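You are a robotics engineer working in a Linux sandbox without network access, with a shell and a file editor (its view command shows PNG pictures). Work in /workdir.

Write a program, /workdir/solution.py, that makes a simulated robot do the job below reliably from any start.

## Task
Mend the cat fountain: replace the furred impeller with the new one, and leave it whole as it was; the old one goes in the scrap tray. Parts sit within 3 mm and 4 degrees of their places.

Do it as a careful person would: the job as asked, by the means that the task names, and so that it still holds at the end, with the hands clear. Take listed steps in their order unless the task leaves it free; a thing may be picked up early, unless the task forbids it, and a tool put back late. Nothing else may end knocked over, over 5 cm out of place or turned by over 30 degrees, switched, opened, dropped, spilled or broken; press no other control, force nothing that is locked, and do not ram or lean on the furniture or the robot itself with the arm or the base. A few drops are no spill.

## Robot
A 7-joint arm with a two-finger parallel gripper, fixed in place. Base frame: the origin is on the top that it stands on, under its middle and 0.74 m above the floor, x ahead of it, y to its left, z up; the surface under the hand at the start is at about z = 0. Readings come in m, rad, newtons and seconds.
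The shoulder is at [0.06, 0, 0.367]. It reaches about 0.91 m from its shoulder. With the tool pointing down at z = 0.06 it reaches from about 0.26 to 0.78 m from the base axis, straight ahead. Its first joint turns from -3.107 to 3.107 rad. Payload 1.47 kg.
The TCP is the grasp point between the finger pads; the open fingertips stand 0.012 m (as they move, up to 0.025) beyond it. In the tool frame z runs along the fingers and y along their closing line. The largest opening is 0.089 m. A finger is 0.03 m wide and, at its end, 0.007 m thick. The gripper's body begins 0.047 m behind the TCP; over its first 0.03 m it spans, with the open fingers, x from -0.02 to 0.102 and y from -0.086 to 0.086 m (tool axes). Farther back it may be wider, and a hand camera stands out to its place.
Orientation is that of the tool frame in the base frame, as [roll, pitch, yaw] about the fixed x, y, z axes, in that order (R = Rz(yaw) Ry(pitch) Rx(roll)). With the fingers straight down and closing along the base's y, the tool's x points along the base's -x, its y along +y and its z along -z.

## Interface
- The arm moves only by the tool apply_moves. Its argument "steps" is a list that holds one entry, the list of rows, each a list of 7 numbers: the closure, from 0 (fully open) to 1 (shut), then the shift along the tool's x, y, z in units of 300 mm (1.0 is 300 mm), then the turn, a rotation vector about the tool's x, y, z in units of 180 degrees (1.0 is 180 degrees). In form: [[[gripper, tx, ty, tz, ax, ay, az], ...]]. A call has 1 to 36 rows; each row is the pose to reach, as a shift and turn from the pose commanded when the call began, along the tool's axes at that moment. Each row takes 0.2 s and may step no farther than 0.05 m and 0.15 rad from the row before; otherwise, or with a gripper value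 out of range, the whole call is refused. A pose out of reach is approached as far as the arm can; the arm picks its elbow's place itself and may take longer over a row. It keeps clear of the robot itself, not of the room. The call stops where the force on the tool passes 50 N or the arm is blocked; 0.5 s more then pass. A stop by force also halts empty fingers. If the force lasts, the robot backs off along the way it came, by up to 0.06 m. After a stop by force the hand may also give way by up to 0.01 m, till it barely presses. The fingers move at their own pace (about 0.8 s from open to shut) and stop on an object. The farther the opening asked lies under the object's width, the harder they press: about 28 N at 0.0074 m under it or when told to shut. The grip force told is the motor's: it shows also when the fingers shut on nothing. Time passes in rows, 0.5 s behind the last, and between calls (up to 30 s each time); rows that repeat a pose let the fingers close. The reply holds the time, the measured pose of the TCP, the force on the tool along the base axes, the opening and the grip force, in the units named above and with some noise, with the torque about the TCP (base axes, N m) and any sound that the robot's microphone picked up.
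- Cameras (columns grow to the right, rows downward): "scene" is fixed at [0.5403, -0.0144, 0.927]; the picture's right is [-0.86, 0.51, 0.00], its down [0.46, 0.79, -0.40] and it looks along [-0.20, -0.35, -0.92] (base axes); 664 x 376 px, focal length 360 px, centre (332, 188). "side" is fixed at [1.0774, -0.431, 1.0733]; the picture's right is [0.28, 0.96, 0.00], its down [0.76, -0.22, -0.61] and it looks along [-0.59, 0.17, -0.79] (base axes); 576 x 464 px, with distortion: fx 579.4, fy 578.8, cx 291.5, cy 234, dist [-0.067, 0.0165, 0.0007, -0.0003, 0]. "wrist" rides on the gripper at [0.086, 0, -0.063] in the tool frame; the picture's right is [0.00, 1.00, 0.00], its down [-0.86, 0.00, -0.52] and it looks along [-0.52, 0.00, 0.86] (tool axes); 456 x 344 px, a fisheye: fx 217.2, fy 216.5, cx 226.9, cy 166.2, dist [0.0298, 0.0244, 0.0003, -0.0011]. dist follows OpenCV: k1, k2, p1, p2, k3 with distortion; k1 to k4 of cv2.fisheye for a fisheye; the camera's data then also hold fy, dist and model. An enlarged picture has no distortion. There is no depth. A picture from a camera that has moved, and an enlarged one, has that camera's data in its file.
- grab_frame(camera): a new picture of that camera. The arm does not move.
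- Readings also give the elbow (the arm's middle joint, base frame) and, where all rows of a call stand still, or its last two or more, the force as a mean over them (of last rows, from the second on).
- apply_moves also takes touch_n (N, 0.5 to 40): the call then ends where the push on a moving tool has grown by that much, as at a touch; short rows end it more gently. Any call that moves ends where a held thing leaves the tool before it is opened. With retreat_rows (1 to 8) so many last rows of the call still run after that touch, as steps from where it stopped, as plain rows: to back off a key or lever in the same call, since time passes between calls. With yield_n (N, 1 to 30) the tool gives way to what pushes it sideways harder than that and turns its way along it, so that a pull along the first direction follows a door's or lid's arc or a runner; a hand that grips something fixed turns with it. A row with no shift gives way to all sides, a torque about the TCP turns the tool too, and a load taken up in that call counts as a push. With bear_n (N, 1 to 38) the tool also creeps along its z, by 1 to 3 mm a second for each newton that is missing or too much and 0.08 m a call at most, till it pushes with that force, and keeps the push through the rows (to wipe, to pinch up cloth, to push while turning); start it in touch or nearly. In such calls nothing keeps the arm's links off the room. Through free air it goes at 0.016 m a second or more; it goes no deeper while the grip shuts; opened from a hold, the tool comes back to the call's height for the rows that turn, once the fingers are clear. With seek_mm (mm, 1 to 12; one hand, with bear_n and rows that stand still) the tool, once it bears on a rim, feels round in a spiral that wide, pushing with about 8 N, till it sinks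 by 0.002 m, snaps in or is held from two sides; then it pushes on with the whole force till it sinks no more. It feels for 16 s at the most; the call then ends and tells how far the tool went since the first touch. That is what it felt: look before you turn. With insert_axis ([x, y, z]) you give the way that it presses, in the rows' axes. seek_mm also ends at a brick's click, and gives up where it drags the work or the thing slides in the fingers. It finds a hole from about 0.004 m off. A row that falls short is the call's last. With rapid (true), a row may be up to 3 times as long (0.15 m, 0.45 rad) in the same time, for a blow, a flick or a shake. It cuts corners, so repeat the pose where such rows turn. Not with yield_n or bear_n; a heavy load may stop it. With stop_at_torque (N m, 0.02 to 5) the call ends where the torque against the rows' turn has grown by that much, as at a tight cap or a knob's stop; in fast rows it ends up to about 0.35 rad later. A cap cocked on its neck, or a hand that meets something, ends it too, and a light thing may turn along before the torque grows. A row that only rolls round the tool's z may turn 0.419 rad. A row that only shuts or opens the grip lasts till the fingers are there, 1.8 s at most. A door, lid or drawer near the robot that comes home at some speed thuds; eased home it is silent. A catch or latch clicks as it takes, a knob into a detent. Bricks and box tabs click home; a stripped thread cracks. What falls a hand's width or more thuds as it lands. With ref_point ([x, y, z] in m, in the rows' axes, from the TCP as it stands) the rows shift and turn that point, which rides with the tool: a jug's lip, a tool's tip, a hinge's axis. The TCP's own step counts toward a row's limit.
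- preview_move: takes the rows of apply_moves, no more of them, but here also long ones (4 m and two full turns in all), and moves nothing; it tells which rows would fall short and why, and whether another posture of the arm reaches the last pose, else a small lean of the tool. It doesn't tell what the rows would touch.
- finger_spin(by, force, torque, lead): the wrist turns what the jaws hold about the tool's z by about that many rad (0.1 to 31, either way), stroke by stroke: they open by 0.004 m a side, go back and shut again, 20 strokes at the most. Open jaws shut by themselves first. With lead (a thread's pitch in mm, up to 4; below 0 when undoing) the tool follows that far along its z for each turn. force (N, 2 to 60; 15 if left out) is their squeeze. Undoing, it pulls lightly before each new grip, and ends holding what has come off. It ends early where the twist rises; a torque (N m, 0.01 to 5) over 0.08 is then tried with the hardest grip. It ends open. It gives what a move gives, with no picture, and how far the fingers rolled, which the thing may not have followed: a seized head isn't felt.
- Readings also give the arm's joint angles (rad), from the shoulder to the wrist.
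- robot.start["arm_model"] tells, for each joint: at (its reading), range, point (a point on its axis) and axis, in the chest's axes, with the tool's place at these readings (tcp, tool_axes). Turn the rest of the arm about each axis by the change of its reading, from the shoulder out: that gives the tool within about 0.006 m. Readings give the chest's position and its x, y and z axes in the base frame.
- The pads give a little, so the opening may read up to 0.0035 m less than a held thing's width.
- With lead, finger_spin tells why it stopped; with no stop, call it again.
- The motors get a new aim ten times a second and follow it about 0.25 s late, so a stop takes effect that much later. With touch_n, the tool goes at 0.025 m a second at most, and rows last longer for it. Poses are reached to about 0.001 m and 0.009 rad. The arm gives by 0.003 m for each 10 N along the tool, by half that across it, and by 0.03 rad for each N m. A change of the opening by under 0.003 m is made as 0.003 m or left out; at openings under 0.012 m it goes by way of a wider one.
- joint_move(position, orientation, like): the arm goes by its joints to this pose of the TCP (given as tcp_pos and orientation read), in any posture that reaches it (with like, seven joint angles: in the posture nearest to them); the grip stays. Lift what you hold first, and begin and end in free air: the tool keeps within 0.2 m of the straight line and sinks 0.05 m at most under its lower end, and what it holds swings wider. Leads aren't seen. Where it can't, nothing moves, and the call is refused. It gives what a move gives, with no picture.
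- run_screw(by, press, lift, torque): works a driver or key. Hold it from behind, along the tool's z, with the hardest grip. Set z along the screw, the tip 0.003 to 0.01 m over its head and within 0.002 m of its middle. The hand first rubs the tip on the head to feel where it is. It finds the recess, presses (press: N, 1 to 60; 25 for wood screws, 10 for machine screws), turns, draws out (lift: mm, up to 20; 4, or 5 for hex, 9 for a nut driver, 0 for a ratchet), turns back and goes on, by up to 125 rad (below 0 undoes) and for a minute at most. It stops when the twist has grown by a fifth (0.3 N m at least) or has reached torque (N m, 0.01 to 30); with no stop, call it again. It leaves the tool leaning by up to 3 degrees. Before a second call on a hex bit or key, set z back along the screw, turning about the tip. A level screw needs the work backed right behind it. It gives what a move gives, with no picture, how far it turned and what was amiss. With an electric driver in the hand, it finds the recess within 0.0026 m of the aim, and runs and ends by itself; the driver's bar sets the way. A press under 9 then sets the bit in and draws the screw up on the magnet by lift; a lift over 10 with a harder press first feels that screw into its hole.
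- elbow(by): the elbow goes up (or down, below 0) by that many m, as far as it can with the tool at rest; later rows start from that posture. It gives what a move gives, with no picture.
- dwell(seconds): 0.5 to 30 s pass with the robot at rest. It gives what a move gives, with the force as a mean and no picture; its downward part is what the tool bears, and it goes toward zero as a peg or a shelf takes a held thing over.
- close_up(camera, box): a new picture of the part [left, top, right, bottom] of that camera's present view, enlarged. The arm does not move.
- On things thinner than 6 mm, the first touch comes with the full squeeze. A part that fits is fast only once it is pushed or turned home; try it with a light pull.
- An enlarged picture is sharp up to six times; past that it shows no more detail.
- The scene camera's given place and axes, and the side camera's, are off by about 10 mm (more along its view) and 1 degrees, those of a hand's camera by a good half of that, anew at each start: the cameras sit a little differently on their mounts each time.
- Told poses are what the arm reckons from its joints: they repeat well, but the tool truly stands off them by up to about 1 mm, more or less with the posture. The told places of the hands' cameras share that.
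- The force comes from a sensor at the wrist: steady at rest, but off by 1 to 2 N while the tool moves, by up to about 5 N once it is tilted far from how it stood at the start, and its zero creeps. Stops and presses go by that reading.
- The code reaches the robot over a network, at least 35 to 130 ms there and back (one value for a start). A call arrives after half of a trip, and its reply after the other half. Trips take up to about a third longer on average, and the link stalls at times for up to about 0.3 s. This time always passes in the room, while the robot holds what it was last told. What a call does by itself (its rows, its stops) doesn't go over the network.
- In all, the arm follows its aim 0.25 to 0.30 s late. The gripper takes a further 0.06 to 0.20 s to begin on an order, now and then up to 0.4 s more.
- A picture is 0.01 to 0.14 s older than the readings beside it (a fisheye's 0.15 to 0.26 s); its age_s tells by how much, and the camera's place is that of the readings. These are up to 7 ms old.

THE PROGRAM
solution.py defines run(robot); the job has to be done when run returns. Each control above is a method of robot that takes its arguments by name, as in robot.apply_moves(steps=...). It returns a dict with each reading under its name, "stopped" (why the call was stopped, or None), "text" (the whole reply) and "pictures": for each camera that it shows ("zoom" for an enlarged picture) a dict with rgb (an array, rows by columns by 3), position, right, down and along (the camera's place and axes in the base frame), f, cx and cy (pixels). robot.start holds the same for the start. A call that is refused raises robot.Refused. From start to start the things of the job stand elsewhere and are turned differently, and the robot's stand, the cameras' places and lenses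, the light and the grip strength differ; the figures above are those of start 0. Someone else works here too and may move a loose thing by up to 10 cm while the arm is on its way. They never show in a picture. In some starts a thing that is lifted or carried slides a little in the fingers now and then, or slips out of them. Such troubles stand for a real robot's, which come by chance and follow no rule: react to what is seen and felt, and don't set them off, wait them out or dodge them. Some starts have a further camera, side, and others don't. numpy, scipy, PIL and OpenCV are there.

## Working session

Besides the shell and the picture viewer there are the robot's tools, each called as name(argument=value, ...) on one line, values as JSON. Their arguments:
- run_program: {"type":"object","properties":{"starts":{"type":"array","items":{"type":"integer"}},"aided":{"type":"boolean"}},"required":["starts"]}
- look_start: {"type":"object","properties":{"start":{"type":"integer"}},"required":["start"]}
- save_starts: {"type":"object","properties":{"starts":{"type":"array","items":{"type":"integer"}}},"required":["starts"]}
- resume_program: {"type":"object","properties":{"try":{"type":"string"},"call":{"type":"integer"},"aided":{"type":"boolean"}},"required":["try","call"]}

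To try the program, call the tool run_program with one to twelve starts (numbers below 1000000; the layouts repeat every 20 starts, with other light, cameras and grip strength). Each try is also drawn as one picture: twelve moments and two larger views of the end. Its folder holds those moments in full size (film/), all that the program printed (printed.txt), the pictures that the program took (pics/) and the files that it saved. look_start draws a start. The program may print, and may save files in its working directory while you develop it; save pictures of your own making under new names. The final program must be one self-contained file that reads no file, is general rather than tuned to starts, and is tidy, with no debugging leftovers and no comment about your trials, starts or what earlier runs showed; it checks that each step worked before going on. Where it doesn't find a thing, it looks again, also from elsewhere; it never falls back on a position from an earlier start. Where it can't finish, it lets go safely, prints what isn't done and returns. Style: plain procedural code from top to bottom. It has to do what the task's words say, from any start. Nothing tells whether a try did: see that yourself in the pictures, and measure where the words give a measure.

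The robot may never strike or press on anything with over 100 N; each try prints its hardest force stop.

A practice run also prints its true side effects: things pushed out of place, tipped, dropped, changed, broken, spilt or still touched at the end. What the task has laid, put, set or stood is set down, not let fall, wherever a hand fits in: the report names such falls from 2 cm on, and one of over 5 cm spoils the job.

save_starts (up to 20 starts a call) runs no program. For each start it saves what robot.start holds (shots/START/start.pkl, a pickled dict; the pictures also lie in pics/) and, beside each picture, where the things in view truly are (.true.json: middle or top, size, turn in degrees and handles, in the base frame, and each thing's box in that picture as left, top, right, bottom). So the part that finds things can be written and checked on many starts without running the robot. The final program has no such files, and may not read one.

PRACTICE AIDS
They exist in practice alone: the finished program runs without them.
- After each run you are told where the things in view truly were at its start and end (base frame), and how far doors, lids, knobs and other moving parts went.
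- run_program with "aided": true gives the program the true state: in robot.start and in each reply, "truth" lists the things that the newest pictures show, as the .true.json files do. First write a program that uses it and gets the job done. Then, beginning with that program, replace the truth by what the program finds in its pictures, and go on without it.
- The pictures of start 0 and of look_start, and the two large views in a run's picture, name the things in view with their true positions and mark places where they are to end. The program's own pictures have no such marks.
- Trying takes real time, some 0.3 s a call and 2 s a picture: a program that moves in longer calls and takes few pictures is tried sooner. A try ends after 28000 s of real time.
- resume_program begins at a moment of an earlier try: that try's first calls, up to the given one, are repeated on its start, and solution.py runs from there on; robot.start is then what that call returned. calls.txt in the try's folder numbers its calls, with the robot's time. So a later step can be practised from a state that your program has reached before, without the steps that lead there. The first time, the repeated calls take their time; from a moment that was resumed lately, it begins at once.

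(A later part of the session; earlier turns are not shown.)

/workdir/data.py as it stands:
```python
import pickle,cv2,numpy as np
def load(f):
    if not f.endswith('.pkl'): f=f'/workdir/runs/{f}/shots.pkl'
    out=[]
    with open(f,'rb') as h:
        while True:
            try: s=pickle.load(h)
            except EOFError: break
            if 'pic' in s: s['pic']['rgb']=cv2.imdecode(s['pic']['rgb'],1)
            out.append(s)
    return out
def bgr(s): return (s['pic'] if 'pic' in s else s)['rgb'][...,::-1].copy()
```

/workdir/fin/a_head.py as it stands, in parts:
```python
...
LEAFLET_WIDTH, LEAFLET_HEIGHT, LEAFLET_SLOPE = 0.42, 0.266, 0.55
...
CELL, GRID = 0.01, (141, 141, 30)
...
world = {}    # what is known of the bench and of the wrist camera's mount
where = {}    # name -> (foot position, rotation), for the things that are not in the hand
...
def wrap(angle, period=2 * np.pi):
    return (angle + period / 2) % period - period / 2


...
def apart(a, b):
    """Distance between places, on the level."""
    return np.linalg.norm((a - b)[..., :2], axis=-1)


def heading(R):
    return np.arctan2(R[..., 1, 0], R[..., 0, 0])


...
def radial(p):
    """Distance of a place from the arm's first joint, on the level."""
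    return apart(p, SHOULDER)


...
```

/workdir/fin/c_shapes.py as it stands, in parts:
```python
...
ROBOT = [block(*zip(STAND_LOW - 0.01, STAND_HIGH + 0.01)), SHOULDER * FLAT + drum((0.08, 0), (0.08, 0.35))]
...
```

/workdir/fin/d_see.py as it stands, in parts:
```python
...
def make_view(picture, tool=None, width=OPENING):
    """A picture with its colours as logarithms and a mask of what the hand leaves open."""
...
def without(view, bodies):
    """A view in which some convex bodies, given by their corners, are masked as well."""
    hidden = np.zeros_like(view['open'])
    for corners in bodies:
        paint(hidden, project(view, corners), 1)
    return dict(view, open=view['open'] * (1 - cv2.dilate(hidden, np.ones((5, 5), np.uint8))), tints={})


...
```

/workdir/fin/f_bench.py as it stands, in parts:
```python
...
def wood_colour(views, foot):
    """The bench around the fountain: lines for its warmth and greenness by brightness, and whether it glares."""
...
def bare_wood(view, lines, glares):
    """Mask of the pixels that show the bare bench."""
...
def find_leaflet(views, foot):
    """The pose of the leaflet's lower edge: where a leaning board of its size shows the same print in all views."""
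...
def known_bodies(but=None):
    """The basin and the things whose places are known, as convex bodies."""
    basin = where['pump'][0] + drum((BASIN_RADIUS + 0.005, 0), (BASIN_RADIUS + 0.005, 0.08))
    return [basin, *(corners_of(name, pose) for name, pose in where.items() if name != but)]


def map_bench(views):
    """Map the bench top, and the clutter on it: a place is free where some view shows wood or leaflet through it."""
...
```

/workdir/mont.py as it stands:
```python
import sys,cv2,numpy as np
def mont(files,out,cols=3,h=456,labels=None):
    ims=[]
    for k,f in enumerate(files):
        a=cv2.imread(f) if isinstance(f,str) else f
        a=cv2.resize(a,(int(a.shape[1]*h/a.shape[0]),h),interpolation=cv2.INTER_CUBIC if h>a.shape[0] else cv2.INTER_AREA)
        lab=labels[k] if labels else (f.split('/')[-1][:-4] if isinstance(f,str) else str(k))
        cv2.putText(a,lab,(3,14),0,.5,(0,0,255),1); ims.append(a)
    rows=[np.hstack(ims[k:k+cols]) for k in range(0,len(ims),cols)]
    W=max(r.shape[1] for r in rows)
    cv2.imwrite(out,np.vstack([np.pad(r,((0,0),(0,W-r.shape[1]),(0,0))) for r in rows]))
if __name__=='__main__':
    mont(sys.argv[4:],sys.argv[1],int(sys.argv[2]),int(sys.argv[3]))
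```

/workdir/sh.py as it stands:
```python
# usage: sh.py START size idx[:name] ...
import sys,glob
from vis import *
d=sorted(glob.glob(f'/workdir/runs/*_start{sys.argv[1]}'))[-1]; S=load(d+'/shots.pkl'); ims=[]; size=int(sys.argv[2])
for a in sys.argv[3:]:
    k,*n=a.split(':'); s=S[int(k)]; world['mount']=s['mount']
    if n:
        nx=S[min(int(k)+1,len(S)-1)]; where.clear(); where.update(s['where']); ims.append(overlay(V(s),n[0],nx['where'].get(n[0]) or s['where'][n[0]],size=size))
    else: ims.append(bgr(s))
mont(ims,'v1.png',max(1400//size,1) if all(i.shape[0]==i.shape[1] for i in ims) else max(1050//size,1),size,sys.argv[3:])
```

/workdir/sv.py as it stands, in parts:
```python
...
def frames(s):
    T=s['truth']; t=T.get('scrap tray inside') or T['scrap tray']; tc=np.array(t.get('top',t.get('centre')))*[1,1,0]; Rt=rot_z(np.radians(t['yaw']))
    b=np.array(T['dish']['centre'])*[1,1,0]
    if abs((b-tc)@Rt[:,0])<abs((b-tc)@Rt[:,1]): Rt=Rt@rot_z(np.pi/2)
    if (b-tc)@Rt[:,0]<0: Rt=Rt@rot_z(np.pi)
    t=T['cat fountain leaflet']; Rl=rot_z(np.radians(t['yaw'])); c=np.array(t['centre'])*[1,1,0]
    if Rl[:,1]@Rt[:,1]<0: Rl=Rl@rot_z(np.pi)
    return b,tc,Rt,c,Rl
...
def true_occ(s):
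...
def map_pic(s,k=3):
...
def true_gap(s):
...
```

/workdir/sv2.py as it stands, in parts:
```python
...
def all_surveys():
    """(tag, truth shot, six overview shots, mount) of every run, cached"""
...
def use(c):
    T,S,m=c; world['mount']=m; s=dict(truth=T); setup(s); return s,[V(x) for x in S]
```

```bash
cd /workdir && cat sv.py sv2.py vis.py t_map.py
```

```text
from vis import *
import glob
RUNS=sorted([d.split('/')[-1] for d in glob.glob('/workdir/runs/01[123]_*') if int(d.split('start')[1]) not in (42,47,54)],key=lambda r:int(r.split('start')[1]))
M2=pickle.load(open('/workdir/mounts2.pkl','rb'))
def survey(r):
    S=load(r); world['mount']=np.array(M2[r] if r in M2 else M2[int(r.split('start')[1])])
    return S,[V(s) for s in S[-6:]]
def frames(s):
    T=s['truth']; t=T.get('scrap tray inside') or T['scrap tray']; tc=np.array(t.get('top',t.get('centre')))*[1,1,0]; Rt=rot_z(np.radians(t['yaw']))
    b=np.array(T['dish']['centre'])*[1,1,0]
    if abs((b-tc)@Rt[:,0])<abs((b-tc)@Rt[:,1]): Rt=Rt@rot_z(np.pi/2)
    if (b-tc)@Rt[:,0]<0: Rt=Rt@rot_z(np.pi)
    t=T['cat fountain leaflet']; Rl=rot_z(np.radians(t['yaw'])); c=np.array(t['centre'])*[1,1,0]
    if Rl[:,1]@Rt[:,1]<0: Rl=Rl@rot_z(np.pi)
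    return b,tc,Rt,c,Rl
def setup(s):
    b,tc,Rt,c,Rl=frames(s); where.clear(); Rb=rot_z(np.radians(s['truth']['dish']['yaw']))
    seated[:]=['pump','old impeller',*STACK]
    for n in seated: where[n]=b+UP*PARTS[n]['seat'],Rb
    where['tray']=tc,Rt; where['new impeller']=tpose(s,'new impeller')
def true_occ(s):
    b,tc,Rt,c,Rl=frames(s)
    G=world['corner']+CELL*np.moveaxis(np.indices(GRID),0,-1); L=(G-tc)@Rt
    occ=(np.hypot(L[...,0]-.08,L[...,1]-.18)<.065)&(L[...,2]<.19)&((L[...,2]>.08)|(np.hypot(L[...,0]-.08,L[...,1]-.18)<.035))
    occ|=(np.hypot(L[...,0]+.04,L[...,1]+.2)<.02)&(L[...,2]<.015)
    table=((abs(L[...,1]+.05)<.36)&(L[...,0]>-.38)&(L[...,0]<.9))[...,0]
    L=(G-c)@Rl
    occ|=(abs(L[...,0])<.21)&(abs(.097-L[...,2]/1.96-L[...,1])<.006)&(L[...,2]<.265)
    return occ,table
def map_pic(s,k=3):
    occ,table=true_occ(s); B=world['clutter']<0
    h=(B[...,:30]*np.arange(1,31)).max(2)
    im=cv2.applyColorMap((h*8).astype(np.uint8),cv2.COLORMAP_TURBO); im[h==0]=(60,60,60); im[(h==0)&(world['inland']>0)]=(200,200,200)
    miss=(occ&(world["clutter"][...,:30]>.012)).any(2); im[miss]=(255,0,255)
    im=cv2.resize(im,None,fx=k,fy=k,interpolation=0)
    for m in (table,occ.any(2)):
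        cv2.drawContours(im,cv2.findContours(cv2.resize(m.astype(np.uint8),None,fx=k,fy=k,interpolation=0),cv2.RETR_LIST,cv2.CHAIN_APPROX_NONE)[0],-1,(0,0,0),1)
    for n,(f,_) in where.items():
        q=((f-world['corner'])/CELL+.5)*k; cv2.circle(im,(int(q[1]),int(q[0])),int(PARTS[n]['radius']/CELL*k),(0,120,0),1)
    return im
def true_gap(s):
    b,tc,Rt,c,Rl=frames(s)
    def gap(X):
        P=tc+Rt@[.08,.18,0]
        g=np.minimum(cylinder_gap(X,(P+.08*UP,np.eye(3)),.075,.11),cylinder_gap(X,(P,np.eye(3)),.04,.1))
        L=(X-c)@Rl
        return np.minimum(g,joint_gap(abs(L[...,0])-.21,(L[...,1]-.097+L[...,2]*.55)*.876,L[...,2]-.265,-.1-L[...,1]))
    return gap
import os; os.environ.setdefault('VIS','a_head c_shapes d_see f_bench')
from sv import *
def all_surveys():
    """(tag, truth shot, six overview shots, mount) of every run, cached"""
    C=pickle.load(open('/workdir/surv.pkl','rb')) if os.path.exists('/workdir/surv.pkl') else {}
    n=len(C)
    for r in RUNS:
        t=r.split('start')[1]
        if t not in C:
            S=load(r); C[t]=(S[-1]['truth'],S[-6:],np.array(M2[r] if r in M2 else M2[int(t)]))
    for d in sorted(glob.glob('/workdir/runs/*_start*')):
        t=d.split('start')[1]
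        if int(d.split('/')[-1][:3])<15 or t in C or not os.path.exists(d+'/shots.pkl'): continue
        S=load(d+'/shots.pkl'); k=[i for i,s in enumerate(S) if 'pump' in s['where']]
        if k and S[0]['truth']:
            T=dict(S[k[0]]['truth'])
            if all(x in T for x in('cat fountain leaflet','new impeller','scrap tray inside')): C[t]=(T,S[k[0]-6:k[0]],S[k[0]]['mount'])
    if len(C)>n: pickle.dump(C,open('/workdir/surv.pkl','wb'))
    return C
def use(c):
    T,S,m=c; world['mount']=m; s=dict(truth=T); setup(s); return s,[V(x) for x in S]
import os
_ns=globals()
for _f in os.environ.get('VIS','a_head c_shapes d_see').split():
    exec(compile(open(f'/workdir/fin/{_f}.py').read(),f'/workdir/fin/{_f}.py','exec'),_ns)
from data import *
from mont import mont
world['mount']=np.zeros(6)
def V(s): return make_view(s['pic'], s['tool'] if s['pic']['position'][2]<.85 else None, s['w'])
def tpose(s,name):
    t=s['truth'][{'pump':'basin','tray':'scrap tray'}.get(name,name)]; h=.072 if name=='pump' else PARTS[name]['height']
    return np.array(t['centre'])-UP*h/2, rot_z(np.radians(t['yaw']))
def overlay(view,name,pose,scale=None,crop=True,mask=True,size=456):
    X,N,_=outline(view,name,pose); px=project(view,pose[0]+X@pose[1].T)
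    im=view['rgb'][...,::-1].copy()
    if crop and len(px):
        c=(px.min(0)+px.max(0))/2; h=np.ptp(px,axis=0).max()*.6+4
    else: c=np.array(im.shape[1::-1])/2; h=im.shape[1]/2
    k=size/(2*h); M=np.array([[k,0,size/2-k*c[0]],[0,k,size/2-k*c[1]]])
    o=cv2.warpAffine(im,M,(size,size),flags=cv2.INTER_CUBIC)
    o=(255*(o/255.)**.7).astype(np.uint8)
    if mask:
        m=cv2.warpAffine(view['open']*255,M,(size,size))>127
        cv2.drawContours(o,cv2.findContours(m.astype(np.uint8),cv2.RETR_LIST,cv2.CHAIN_APPROX_NONE)[0],-1,(255,255,0),1)
    if len(px):
        off,cl=find_edges(view,name,px,N,2.0)
        for q,g in zip(px@M[:,:2].T+M[:,2],(np.abs(off)<1.2)&(cl>.5)):
            cv2.circle(o,tuple(int(round(v*16)) for v in q),14,(255,0,255) if g else (0,0,255),-1,cv2.LINE_AA,4)
    return o
from sv2 import *
import sys,time
C=all_surveys(); ims=[]; maps=pickle.load(open('maps.pkl','rb')) if sys.argv[1:] else {}; T=sys.argv[1:] or list(C)
for t in T:
    s,W=use(C[t]); t0=time.time(); map_bench(W); ims.append(map_pic(s,2)); maps[t]=dict(world)
pickle.dump(maps,open('maps.pkl','wb')); print(time.time()-t0)
mont(ims,'v1.png',8,180,T)
```

```bash
cd /workdir && python sh.py 110 344 0 1 5 6 7 8 9 10 13
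```

```text
(no output)
```

View /workdir/v1.png

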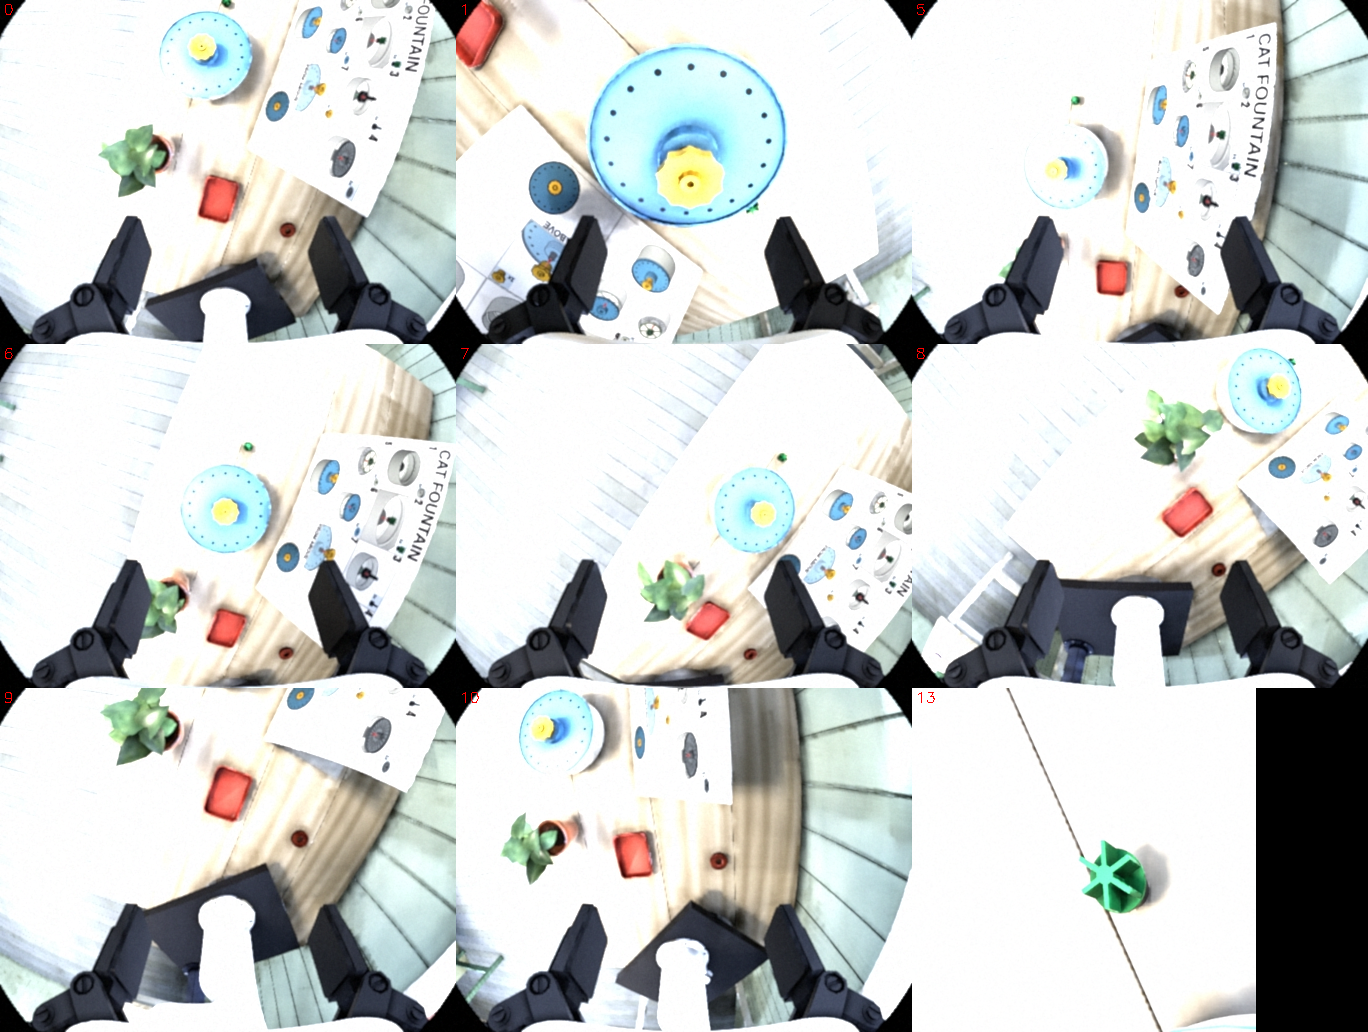

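```bash
cd /workdir && ls runs/018_start110 runs/018_start110/pics | head -30; cat > t_x.py <<'E'
from sv2 import *
import sys
C=all_surveys(); print(list(C))
for t,c in C.items():
    try:
        s=dict(truth=c[0]); b,tc,Rt,cl,Rl=frames(s)
        print(t, 'leaflet in tray frame', ((cl-tc)@Rt).round(3)[:2], 'rel yaw %.0f'%np.degrees(wrap(heading(Rl)-heading(Rt))), 'basin', ((b-tc)@Rt).round(3)[:2], 'robot', ((-tc)@Rt).round(3)[:2], 'imp', ((np.array(c[0]['new impeller']['centre'])-tc)@Rt).round(3)[:2])
    except Exception as e: print(t,e)
E
python t_x.py
```

```text
runs/018_start110:
calls.txt
film
film.png
log.txt
pics
printed.txt
shots.pkl
solution.py
world.pkl

runs/018_start110/pics:
000_scene.json
000_scene.png
000_side.json
000_side.png
000_wrist.json
000_wrist.png
009_wrist.json
009_wrist.png
013_wrist.json
013_wrist.png
016_wrist.json
016_wrist.png
018_wrist.json
018_wrist.png
021_wrist.json
021_wrist.png
026_wrist.json
026_wrist.png
['40', '41', '43', '44', '45', '46', '48', '49', '50', '51', '52', '53', '55', '56', '57', '58', '59', '21', '42', '47', '54', '100', '101', '102', '103', '104', '105', '107', '109', '106', '108', '110', '111', '112', '113', '114', '115']
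40 leaflet in tray frame [ 0.303 -0.202] rel yaw -3 basin [0.336 0.046] robot [-0.24 -0.08] imp [0.361 0.219]
41 leaflet in tray frame [ 0.233 -0.239] rel yaw -2 basin [0.286 0.097] robot [-0.29  0.02] imp [0.499 0.052]
43 leaflet in tray frame [ 0.228 -0.206] rel yaw 2 basin [0.371 0.045] robot [-0.24 -0.03] imp [ 0.58 -0.03]
44 leaflet in tray frame [ 0.312 -0.24 ] rel yaw -9 basin [0.332 0.021] robot [0.76 0.12] imp [0.453 0.214]
45 leaflet in tray frame [ 0.308 -0.265] rel yaw 11 basin [0.336 0.095] robot [-0.19 -0.08] imp [0.544 0.178]
46 leaflet in tray frame [ 0.339 -0.231] rel yaw -2 basin [0.347 0.009] robot [-0.19 -0.08] imp [0.344 0.253]
48 leaflet in tray frame [ 0.31  -0.221] rel yaw -10 basin [0.379 0.041] robot [-0.19 -0.08] imp [0.436 0.253]
49 leaflet in tray frame [ 0.293 -0.253] rel yaw 5 basin [ 0.399 -0.006] robot [-0.29  0.17] imp [0.216 0.197]
50 leaflet in tray frame [ 0.342 -0.141] rel yaw -3 basin [0.303 0.108] robot [-0.29 -0.13] imp [0.451 0.106]
51 leaflet in tray frame [ 0.219 -0.252] rel yaw -4 basin [0.293 0.013] robot [-0.24 -0.03] imp [0.398 0.252]
52 leaflet in tray frame [ 0.237 -0.286] rel yaw -5 basin [0.321 0.018] robot [-0.29  0.17] imp [0.475 0.098]
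53 leaflet in tray frame [ 0.276 -0.257] rel yaw 0 basin [0.321 0.132] robot [-0.29  -0.081] imp [ 0.424 -0.024]
55 leaflet in tray frame [ 0.349 -0.162] rel yaw -14 basin [0.318 0.157] robot [-0.24 -0.03] imp [0.221 0.021]
56 leaflet in tray frame [ 0.38  -0.178] rel yaw -20 basin [0.315 0.155] robot [-0.29  0.17] imp [0.44  0.057]
57 leaflet in tray frame [ 0.335 -0.213] rel yaw -4 basin [0.303 0.09 ] robot [-0.29 -0.13] imp [ 0.484 -0.027]
58 leaflet in tray frame [ 0.327 -0.113] rel yaw -9 basin [0.317 0.162] robot [-0.19  0.07] imp [0.163 0.06 ]
59 leaflet in tray frame [ 0.28  -0.278] rel yaw 7 basin [0.312 0.023] robot [0.76 0.12] imp [0.533 0.204]
21 leaflet in tray frame [ 0.233 -0.239] rel yaw -2 basin [0.286 0.097] robot [-0.29  0.02] imp [0.499 0.052]
42 leaflet in tray frame [ 0.386 -0.201] rel yaw 6 basin [0.301 0.093] robot [-0.19 -0.08] imp [0.465 0.124]
47 leaflet in tray frame [ 0.221 -0.284] rel yaw 2 basin [0.286 0.033] robot [-0.24  0.02] imp [0.548 0.223]
54 leaflet in tray frame [ 0.218 -0.183] rel yaw 3 basin [0.308 0.163] robot [ 0.66 -0.18] imp [ 0.188 -0.024]
100 leaflet in tray frame [ 0.303 -0.202] rel yaw -3 basin [0.336 0.046] robot [-0.24 -0.08] imp [0.361 0.219]
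101 leaflet in tray frame [ 0.233 -0.239] rel yaw -2 basin [0.286 0.097] robot [-0.29  0.02] imp [0.499 0.052]
102 leaflet in tray frame [ 0.386 -0.201] rel yaw 6 basin [0.301 0.093] robot [-0.19 -0.08] imp [0.465 0.125]
103 leaflet in tray frame [ 0.228 -0.206] rel yaw 2 basin [0.371 0.045] robot [-0.24 -0.03] imp [ 0.579 -0.029]
104 leaflet in tray frame [ 0.312 -0.24 ] rel yaw -9 basin [0.332 0.021] robot [0.76 0.12] imp [0.453 0.214]
105 leaflet in tray frame [ 0.308 -0.265] rel yaw 11 basin [0.336 0.095] robot [-0.19 -0.08] imp [0.544 0.178]
107 leaflet in tray frame [ 0.221 -0.284] rel yaw 2 basin [0.286 0.033] robot [-0.24  0.02] imp [0.548 0.223]
109 leaflet in tray frame [ 0.293 -0.253] rel yaw 5 basin [ 0.399 -0.006] robot [-0.29  0.17] imp [0.216 0.197]
106 leaflet in tray frame [ 0.339 -0.231] rel yaw -2 basin [0.347 0.009] robot [-0.19 -0.08] imp [0.344 0.253]
108 leaflet in tray frame [ 0.31  -0.221] rel yaw -10 basin [0.379 0.041] robot [-0.19 -0.08] imp [0.436 0.253]
110 leaflet in tray frame [ 0.342 -0.141] rel yaw -3 basin [0.303 0.108] robot [-0.29 -0.13] imp [0.451 0.106]
111 leaflet in tray frame [ 0.219 -0.253] rel yaw -4 basin [0.293 0.013] robot [-0.24 -0.03] imp [0.398 0.252]
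112 leaflet in tray frame [ 0.237 -0.286] rel yaw -5 basin [0.321 0.018] robot [-0.29  0.17] imp [0.475 0.098]
113 leaflet in tray frame [ 0.276 -0.257] rel yaw 0 basin [0.322 0.131] robot [-0.29  -0.081] imp [ 0.424 -0.024]
114 leaflet in tray frame [ 0.218 -0.183] rel yaw 3 basin [0.308 0.163] robot [ 0.66 -0.18] imp [ 0.188 -0.024]
115 leaflet in tray frame [ 0.349 -0.162] rel yaw -14 basin [0.318 0.157] robot [-0.24 -0.03] imp [0.221 0.021]
```

View /workdir/runs/018_start110/film.png

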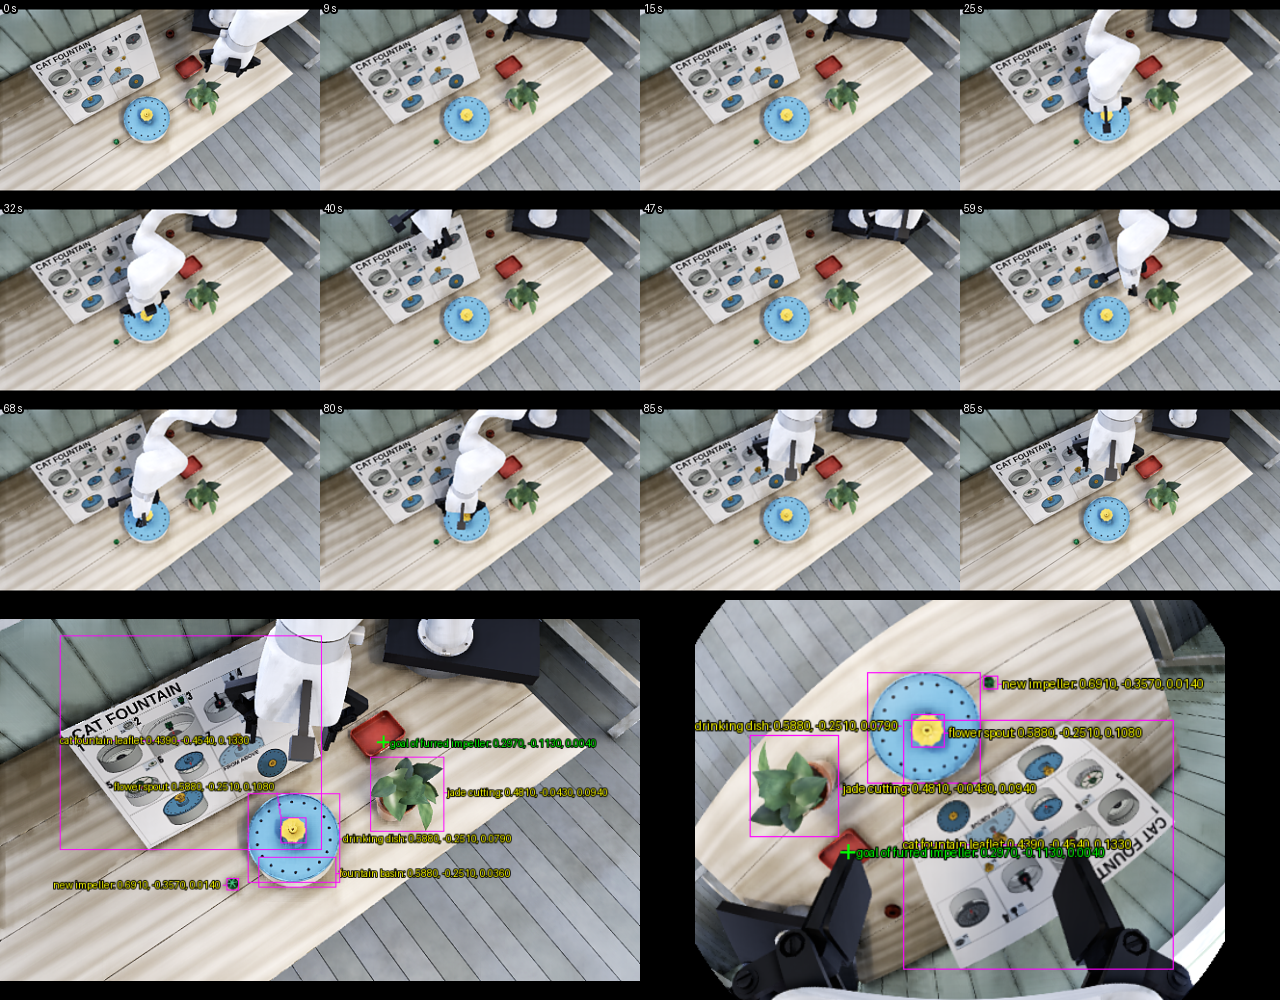

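```bash
cd /workdir && python t_map.py 108 110 111 112 113 114 115 && python - <<'E'
import cv2,numpy as np,glob
from mont import mont
a=cv2.imread('v1.png')
ims=[cv2.imread(f'runs/018_start{s}/pics/000_scene.png') for s in (110,101,108,112,114,115)]
mont(ims,'v2.png',3,260,[110,101,108,112,114,115])
b=cv2.imread('v2.png'); W=max(a.shape[1],b.shape[1]); P=lambda i:np.pad(i,((0,0),(0,W-i.shape[1]),(0,0)))
cv2.imwrite('v1.png',np.vstack([P(a),P(b)]))
E
```

```text
3.4552183151245117Traceback (most recent call last):
  File "<stdin>", line 5, in <module>
  File "/workdir/mont.py", line 8, in mont
    cv2.putText(a,lab,(3,14),0,.5,(0,0,255),1); ims.append(a)
    ~~~~~~~~~~~^^^^^^^^^^^^^^^^^^^^^^^^^^^^^^^
cv2.error: OpenCV(4.12.0) :-1: error: (-5:Bad argument) in function 'putText'
> Overload resolution failed:
>  - Can't convert object to 'str' for 'text'
>  - Can't convert object to 'str' for 'text'
```

View /workdir/v1.png

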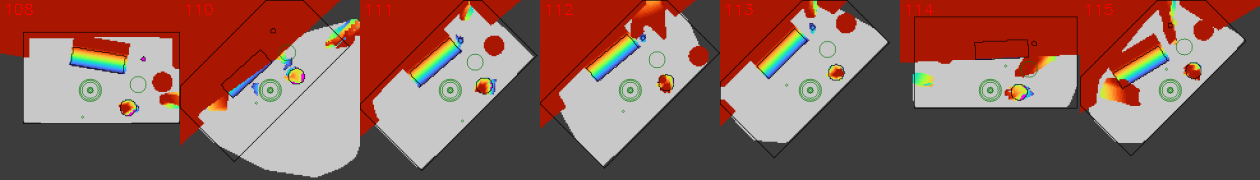

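```bash
cd /workdir && python - <<'E'
import cv2,numpy as np,glob
from mont import mont
fs=sorted({f.split('start')[1].split('/')[0]:f for f in sorted(glob.glob('runs/01[1-8]_start*/pics/000_scene.png'))}.items(),key=lambda t:int(t[0]))
ims=[cv2.imread(f) for t,f in fs]
print(len(ims))
mont(ims,'v1.png',6,130,[t for t,f in fs])
E
```

```text
37
```

View /workdir/v1.png

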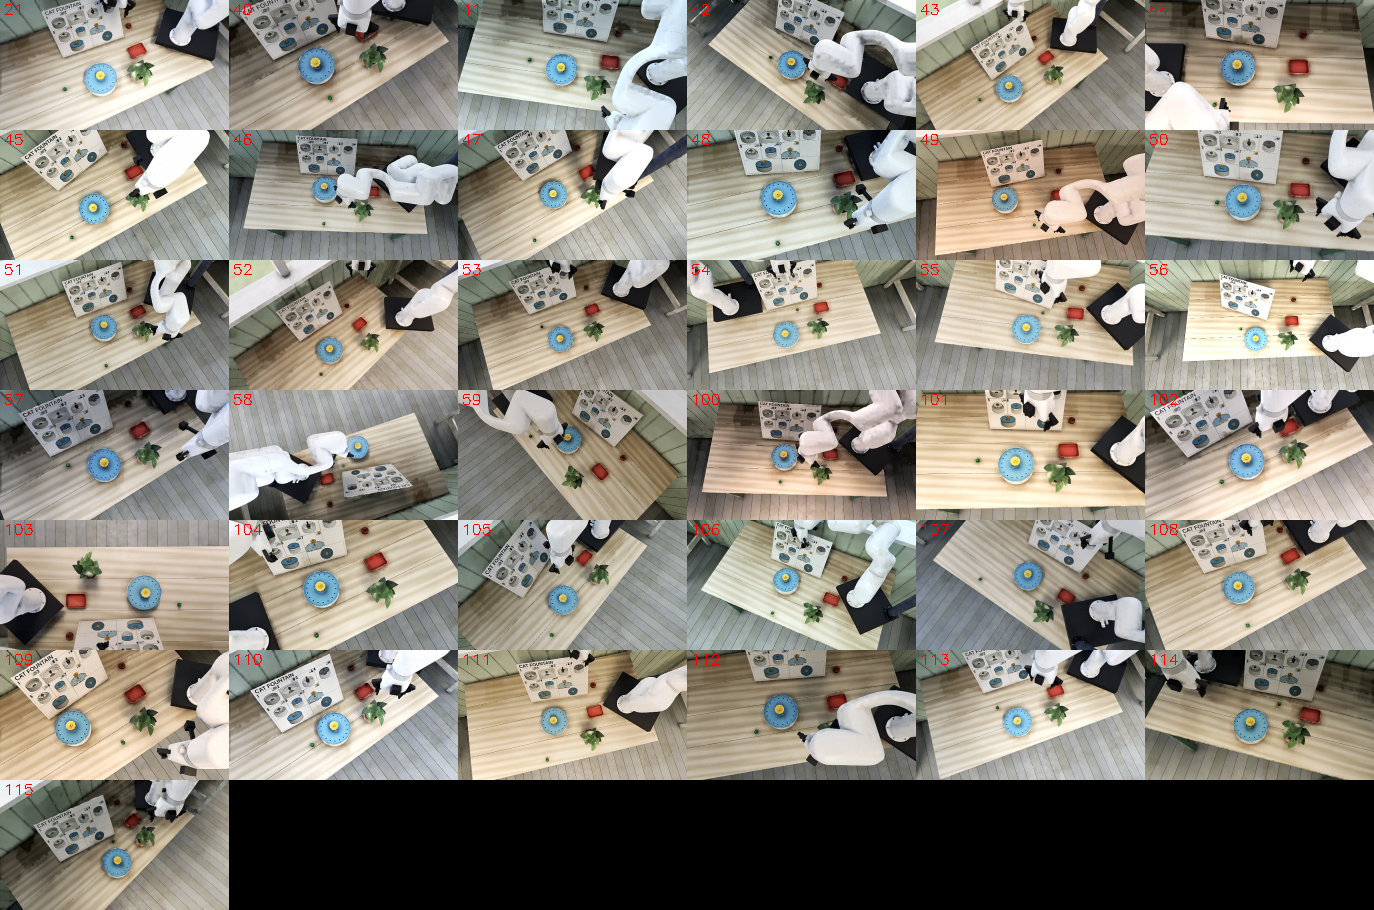

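```bash
cd /workdir && cat > t_wood.py <<'E'
from sv2 import *
import sys
C=all_surveys(); ims=[]; labs=[]
for t in sys.argv[1:]:
    s,W=use(C[t]); foot=where['pump'][0]; known=ROBOT+known_bodies()
    edge,R=find_leaflet([without(v,known) for v in W],foot)
    face = edge + np.array([[-z * LEAFLET_SLOPE, y, z] for z in (0, LEAFLET_HEIGHT) for y in np.linspace(-1, 1, 9) * (LEAFLET_WIDTH / 2 + 0.005)]) @ R.T
    M=[without(v,[face]) for v in W]; wood=wood_colour(M,foot); print(t,np.round(wood[0],2).tolist(),wood[1:])
    for k in (0,2,4,5):
        m=bare_wood(M[k],*wood); im=M[k]['rgb'][...,::-1].copy(); im[m>0]=im[m>0]*[1,.55,1]; im[M[k]['open']==0]//=3; ims.append(im); labs.append(t)
mont(ims,'v1.png',4,250,labs)
E
python t_wood.py 110 114 112 115
```

```text
110 [[-3.02, 2.23], [0.53, -0.38]] (np.True_,)
114 [[1.15, -0.44], [-0.19, 0.08]] (np.False_,)
112 [[1.36, -0.49], [-0.22, 0.08]] (np.True_,)
115 [[0.67, -0.25], [-0.09, 0.03]] (np.False_,)
```

View /workdir/v1.png

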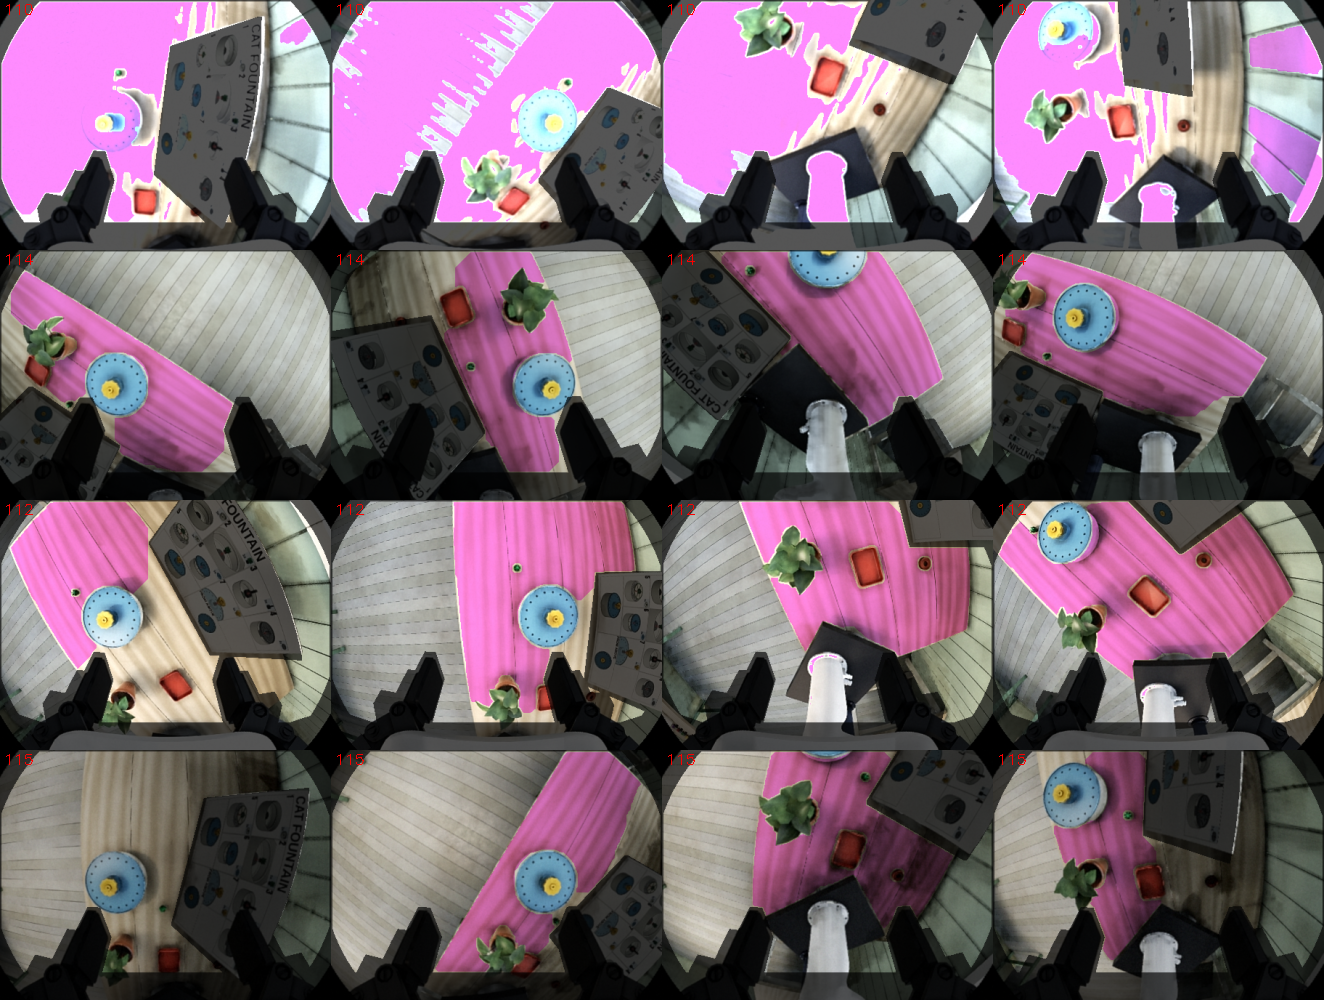

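```bash
cd /workdir && nproc && cat data.py mont.py ed.py && cat > t_map.py <<'E'
from sv2 import *
import sys,time,json
from multiprocessing import Pool
cv2.setNumThreads(1)
C=all_surveys()
def scene_pic(t):
    f=sorted(glob.glob(f'/workdir/runs/*_start{t}/pics/000_scene.json'))[-1]; p=json.load(open(f))
    p={k:(np.array(v) if isinstance(v,list) else v) for k,v in p.items()}; p['rgb']=cv2.imread(f[:-4]+'png')[...,::-1].copy(); return p
def gain(pic,g):
    return dict(pic,rgb=np.clip(pic['rgb']*g,0,255).astype(np.uint8))
def one(a):
    t,g=a; T,S,m=C[t]; S=[dict(x,pic=gain(x['pic'],g)) for x in S]
    s,W=use((T,S,m)); world['scene']=[make_view(scene_pic(t))]
    try: map_bench(W)
    except Exception as e: return a,None,repr(e),None
    occ,table=true_occ(s); G=world['corner']+CELL*np.moveaxis(np.indices(GRID),0,-1)
    near=(apart(G,where['pump'][0])<.42); gap=true_gap(s)(G); b,tc,Rt,c,Rl=frames(s); L=(G-tc)@Rt
    front=near&table[...,None]&(((G-c)@Rl)[...,1]>0)&(radial(G)>.2)
    miss=(occ&(world['clutter'][...,:30]>.015)&(((G-c)@Rl)[...,1]>-.02)&(G[...,2]>.02)).sum()
    false=((world['clutter'][...,:30]<0)&(gap>.04)&front).any(2).sum()
    out=ndimage.distance_transform_edt(~table)*CELL
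    over=(out*(world['inland']>0)*near[...,0]).max()
    lost=((world['inland']==0)&front[...,0]&(ndimage.distance_transform_edt(table)>3)).sum()
    return a,map_pic(s,2),'miss %d false %d over %.0f lost %d'%(miss,false,over*100,lost),(dict(world),miss,false,over,lost)
if __name__=='__main__':
    gs=[float(x) for x in os.environ.get('G','1').split()]; T=sys.argv[1:] or list(C)
    with Pool(int(os.environ.get('J',4))) as P: R=P.map(one,[(t,g) for g in gs for t in T])
    bad=[r for r in R if r[1] is None or r[3][1]>15 or r[3][2]>60 or r[3][3]>.035 or r[3][4]>150]
    for r in bad: print(r[0],r[2])
    print('sum',np.sum([r[3][1:] for r in R if r[3]],0),len(bad),'of',len(R))
    show=[r for r in (R if len(R)<=14 or not bad else bad) if r[1] is not None][:28]
    mont([r[1] for r in show],'v1.png',7,200,['%s %.1f'%r[0] for r in show])
    if not sys.argv[1:]: pickle.dump({r[0][0]:{k:v for k,v in r[3][0].items() if k!='scene'} for r in R if r[0][1]==1 and r[3]},open('maps.pkl','wb'))
E
time G="1 1.5" python t_map.py
```

```text
2
import pickle,cv2,numpy as np
def load(f):
    if not f.endswith('.pkl'): f=f'/workdir/runs/{f}/shots.pkl'
    out=[]
    with open(f,'rb') as h:
        while True:
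            try: s=pickle.load(h)
            except EOFError: break
            if 'pic' in s: s['pic']['rgb']=cv2.imdecode(s['pic']['rgb'],1)
            out.append(s)
    return out
def bgr(s): return (s['pic'] if 'pic' in s else s)['rgb'][...,::-1].copy()
import sys,cv2,numpy as np
def mont(files,out,cols=3,h=456,labels=None):
    ims=[]
    for k,f in enumerate(files):
        a=cv2.imread(f) if isinstance(f,str) else f
        a=cv2.resize(a,(int(a.shape[1]*h/a.shape[0]),h),interpolation=cv2.INTER_CUBIC if h>a.shape[0] else cv2.INTER_AREA)
        lab=labels[k] if labels else (f.split('/')[-1][:-4] if isinstance(f,str) else str(k))
        cv2.putText(a,lab,(3,14),0,.5,(0,0,255),1); ims.append(a)
    rows=[np.hstack(ims[k:k+cols]) for k in range(0,len(ims),cols)]
    W=max(r.shape[1] for r in rows)
    cv2.imwrite(out,np.vstack([np.pad(r,((0,0),(0,W-r.shape[1]),(0,0))) for r in rows]))
if __name__=='__main__':
    mont(sys.argv[4:],sys.argv[1],int(sys.argv[2]),int(sys.argv[3]))
def sub(f,a,b):
    s=open('/workdir/fin/'+f).read(); assert s.count(a)>=1,(f,a); open('/workdir/fin/'+f,'w').write(s.replace(a,b))
def between(f,a,b,new):
    s=open('/workdir/fin/'+f).read(); i=s.index(a); j=s.index(b,i) if b else len(s); open('/workdir/fin/'+f,'w').write(s[:i]+new+s[j:])
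('40', 1.0) miss 4 false 69 over 0 lost 0
('41', 1.0) miss 0 false 192 over 0 lost 0
('43', 1.0) miss 15 false 71 over 0 lost 0
('44', 1.0) miss 0 false 305 over 0 lost 0
('45', 1.0) miss 32 false 60 over 0 lost 0
('46', 1.0) miss 17 false 152 over 0 lost 0
('48', 1.0) miss 7 false 104 over 0 lost 0
('49', 1.0) miss 10 false 109 over 1 lost 0
('50', 1.0) miss 20 false 25 over 0 lost 0
('51', 1.0) miss 13 false 88 over 0 lost 0
('52', 1.0) miss 6 false 208 over 0 lost 0
('53', 1.0) miss 1 false 67 over 0 lost 0
('55', 1.0) miss 2 false 83 over 0 lost 0
('56', 1.0) miss 0 false 91 over 0 lost 0
('57', 1.0) miss 26 false 92 over 0 lost 0
('58', 1.0) miss 0 false 143 over 0 lost 0
('59', 1.0) miss 0 false 282 over 0 lost 0
('21', 1.0) miss 0 false 102 over 0 lost 0
('42', 1.0) miss 14 false 62 over 0 lost 0
('47', 1.0) miss 31 false 102 over 0 lost 0
('54', 1.0) miss 39 false 50 over 0 lost 0
('100', 1.0) miss 6 false 76 over 0 lost 0
('101', 1.0) miss 0 false 528 over 1 lost 60
('102', 1.0) miss 18 false 61 over 0 lost 0
('103', 1.0) miss 13 false 70 over 0 lost 0
('104', 1.0) miss 0 false 295 over 0 lost 0
('105', 1.0) miss 24 false 65 over 0 lost 0
('107', 1.0) miss 9 false 93 over 0 lost 0
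('109', 1.0) miss 6 false 108 over 0 lost 0
('106', 1.0) miss 19 false 119 over 0 lost 0
('108', 1.0) miss 22 false 68 over 0 lost 0
('110', 1.0) miss 34 false 697 over 22 lost 124
('111', 1.0) miss 8 false 183 over 0 lost 0
('112', 1.0) miss 1 false 121 over 0 lost 0
('113', 1.0) miss 0 false 62 over 0 lost 0
('114', 1.0) miss 31 false 691 over 0 lost 293
('115', 1.0) miss 1 false 418 over 0 lost 0
('40', 1.5) miss 29 false 73 over 16 lost 0
('41', 1.5) miss 19 false 644 over 21 lost 144
('43', 1.5) miss 0 false 1559 over 16 lost 1157
('44', 1.5) miss 33 false 801 over 13 lost 129
('45', 1.5) miss 17 false 143 over 0 lost 0
('46', 1.5) miss 13 false 276 over 12 lost 0
('48', 1.5) miss 13 false 153 over 15 lost 0
('49', 1.5) miss 59 false 271 over 11 lost 0
('51', 1.5) miss 24 false 136 over 0 lost 0
('52', 1.5) miss 28 false 181 over 13 lost 0
('53', 1.5) miss 1 false 787 over 24 lost 17
('55', 1.5) miss 35 false 841 over 27 lost 504
('56', 1.5) miss 6 false 1183 over 27 lost 485
('57', 1.5) miss 31 false 530 over 19 lost 189
('58', 1.5) miss 30 false 352 over 28 lost 0
('59', 1.5) miss 17 false 331 over 3 lost 0
('21', 1.5) miss 30 false 727 over 21 lost 506
('42', 1.5) miss 30 false 194 over 20 lost 0
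('47', 1.5) miss 11 false 332 over 14 lost 0
('54', 1.5) miss 40 false 147 over 27 lost 0
('100', 1.5) miss 34 false 816 over 16 lost 512
('101', 1.5) miss 28 false 753 over 21 lost 472
('102', 1.5) miss 29 false 905 over 20 lost 409
('103', 1.5) miss 30 false 1081 over 16 lost 565
('104', 1.5) miss 0 false 766 over 6 lost 0
('105', 1.5) miss 13 false 599 over 20 lost 16
('107', 1.5) miss 30 false 133 over 0 lost 0
('109', 1.5) miss 8 false 563 over 11 lost 0
('106', 1.5) miss 25 false 558 over 12 lost 128
('108', 1.5) miss 17 false 1452 over 0 lost 855
('110', 1.5) Stuck('the leaflet was not found')
('111', 1.5) miss 39 false 1408 over 13 lost 679
('112', 1.5) miss 16 false 1223 over 13 lost 694
('113', 1.5) miss 1532 false 463 over 0 lost 3680
('114', 1.5) miss 29 false 213 over 27 lost 0
('115', 1.5) miss 13 false 454 over 27 lost 86
sum [2.75200000e+03 2.72130000e+04 5.48033591e+00 1.17040000e+04] 73 of 74
real	2m28.095s
user	4m45.118s
sys	0m5.664s
```

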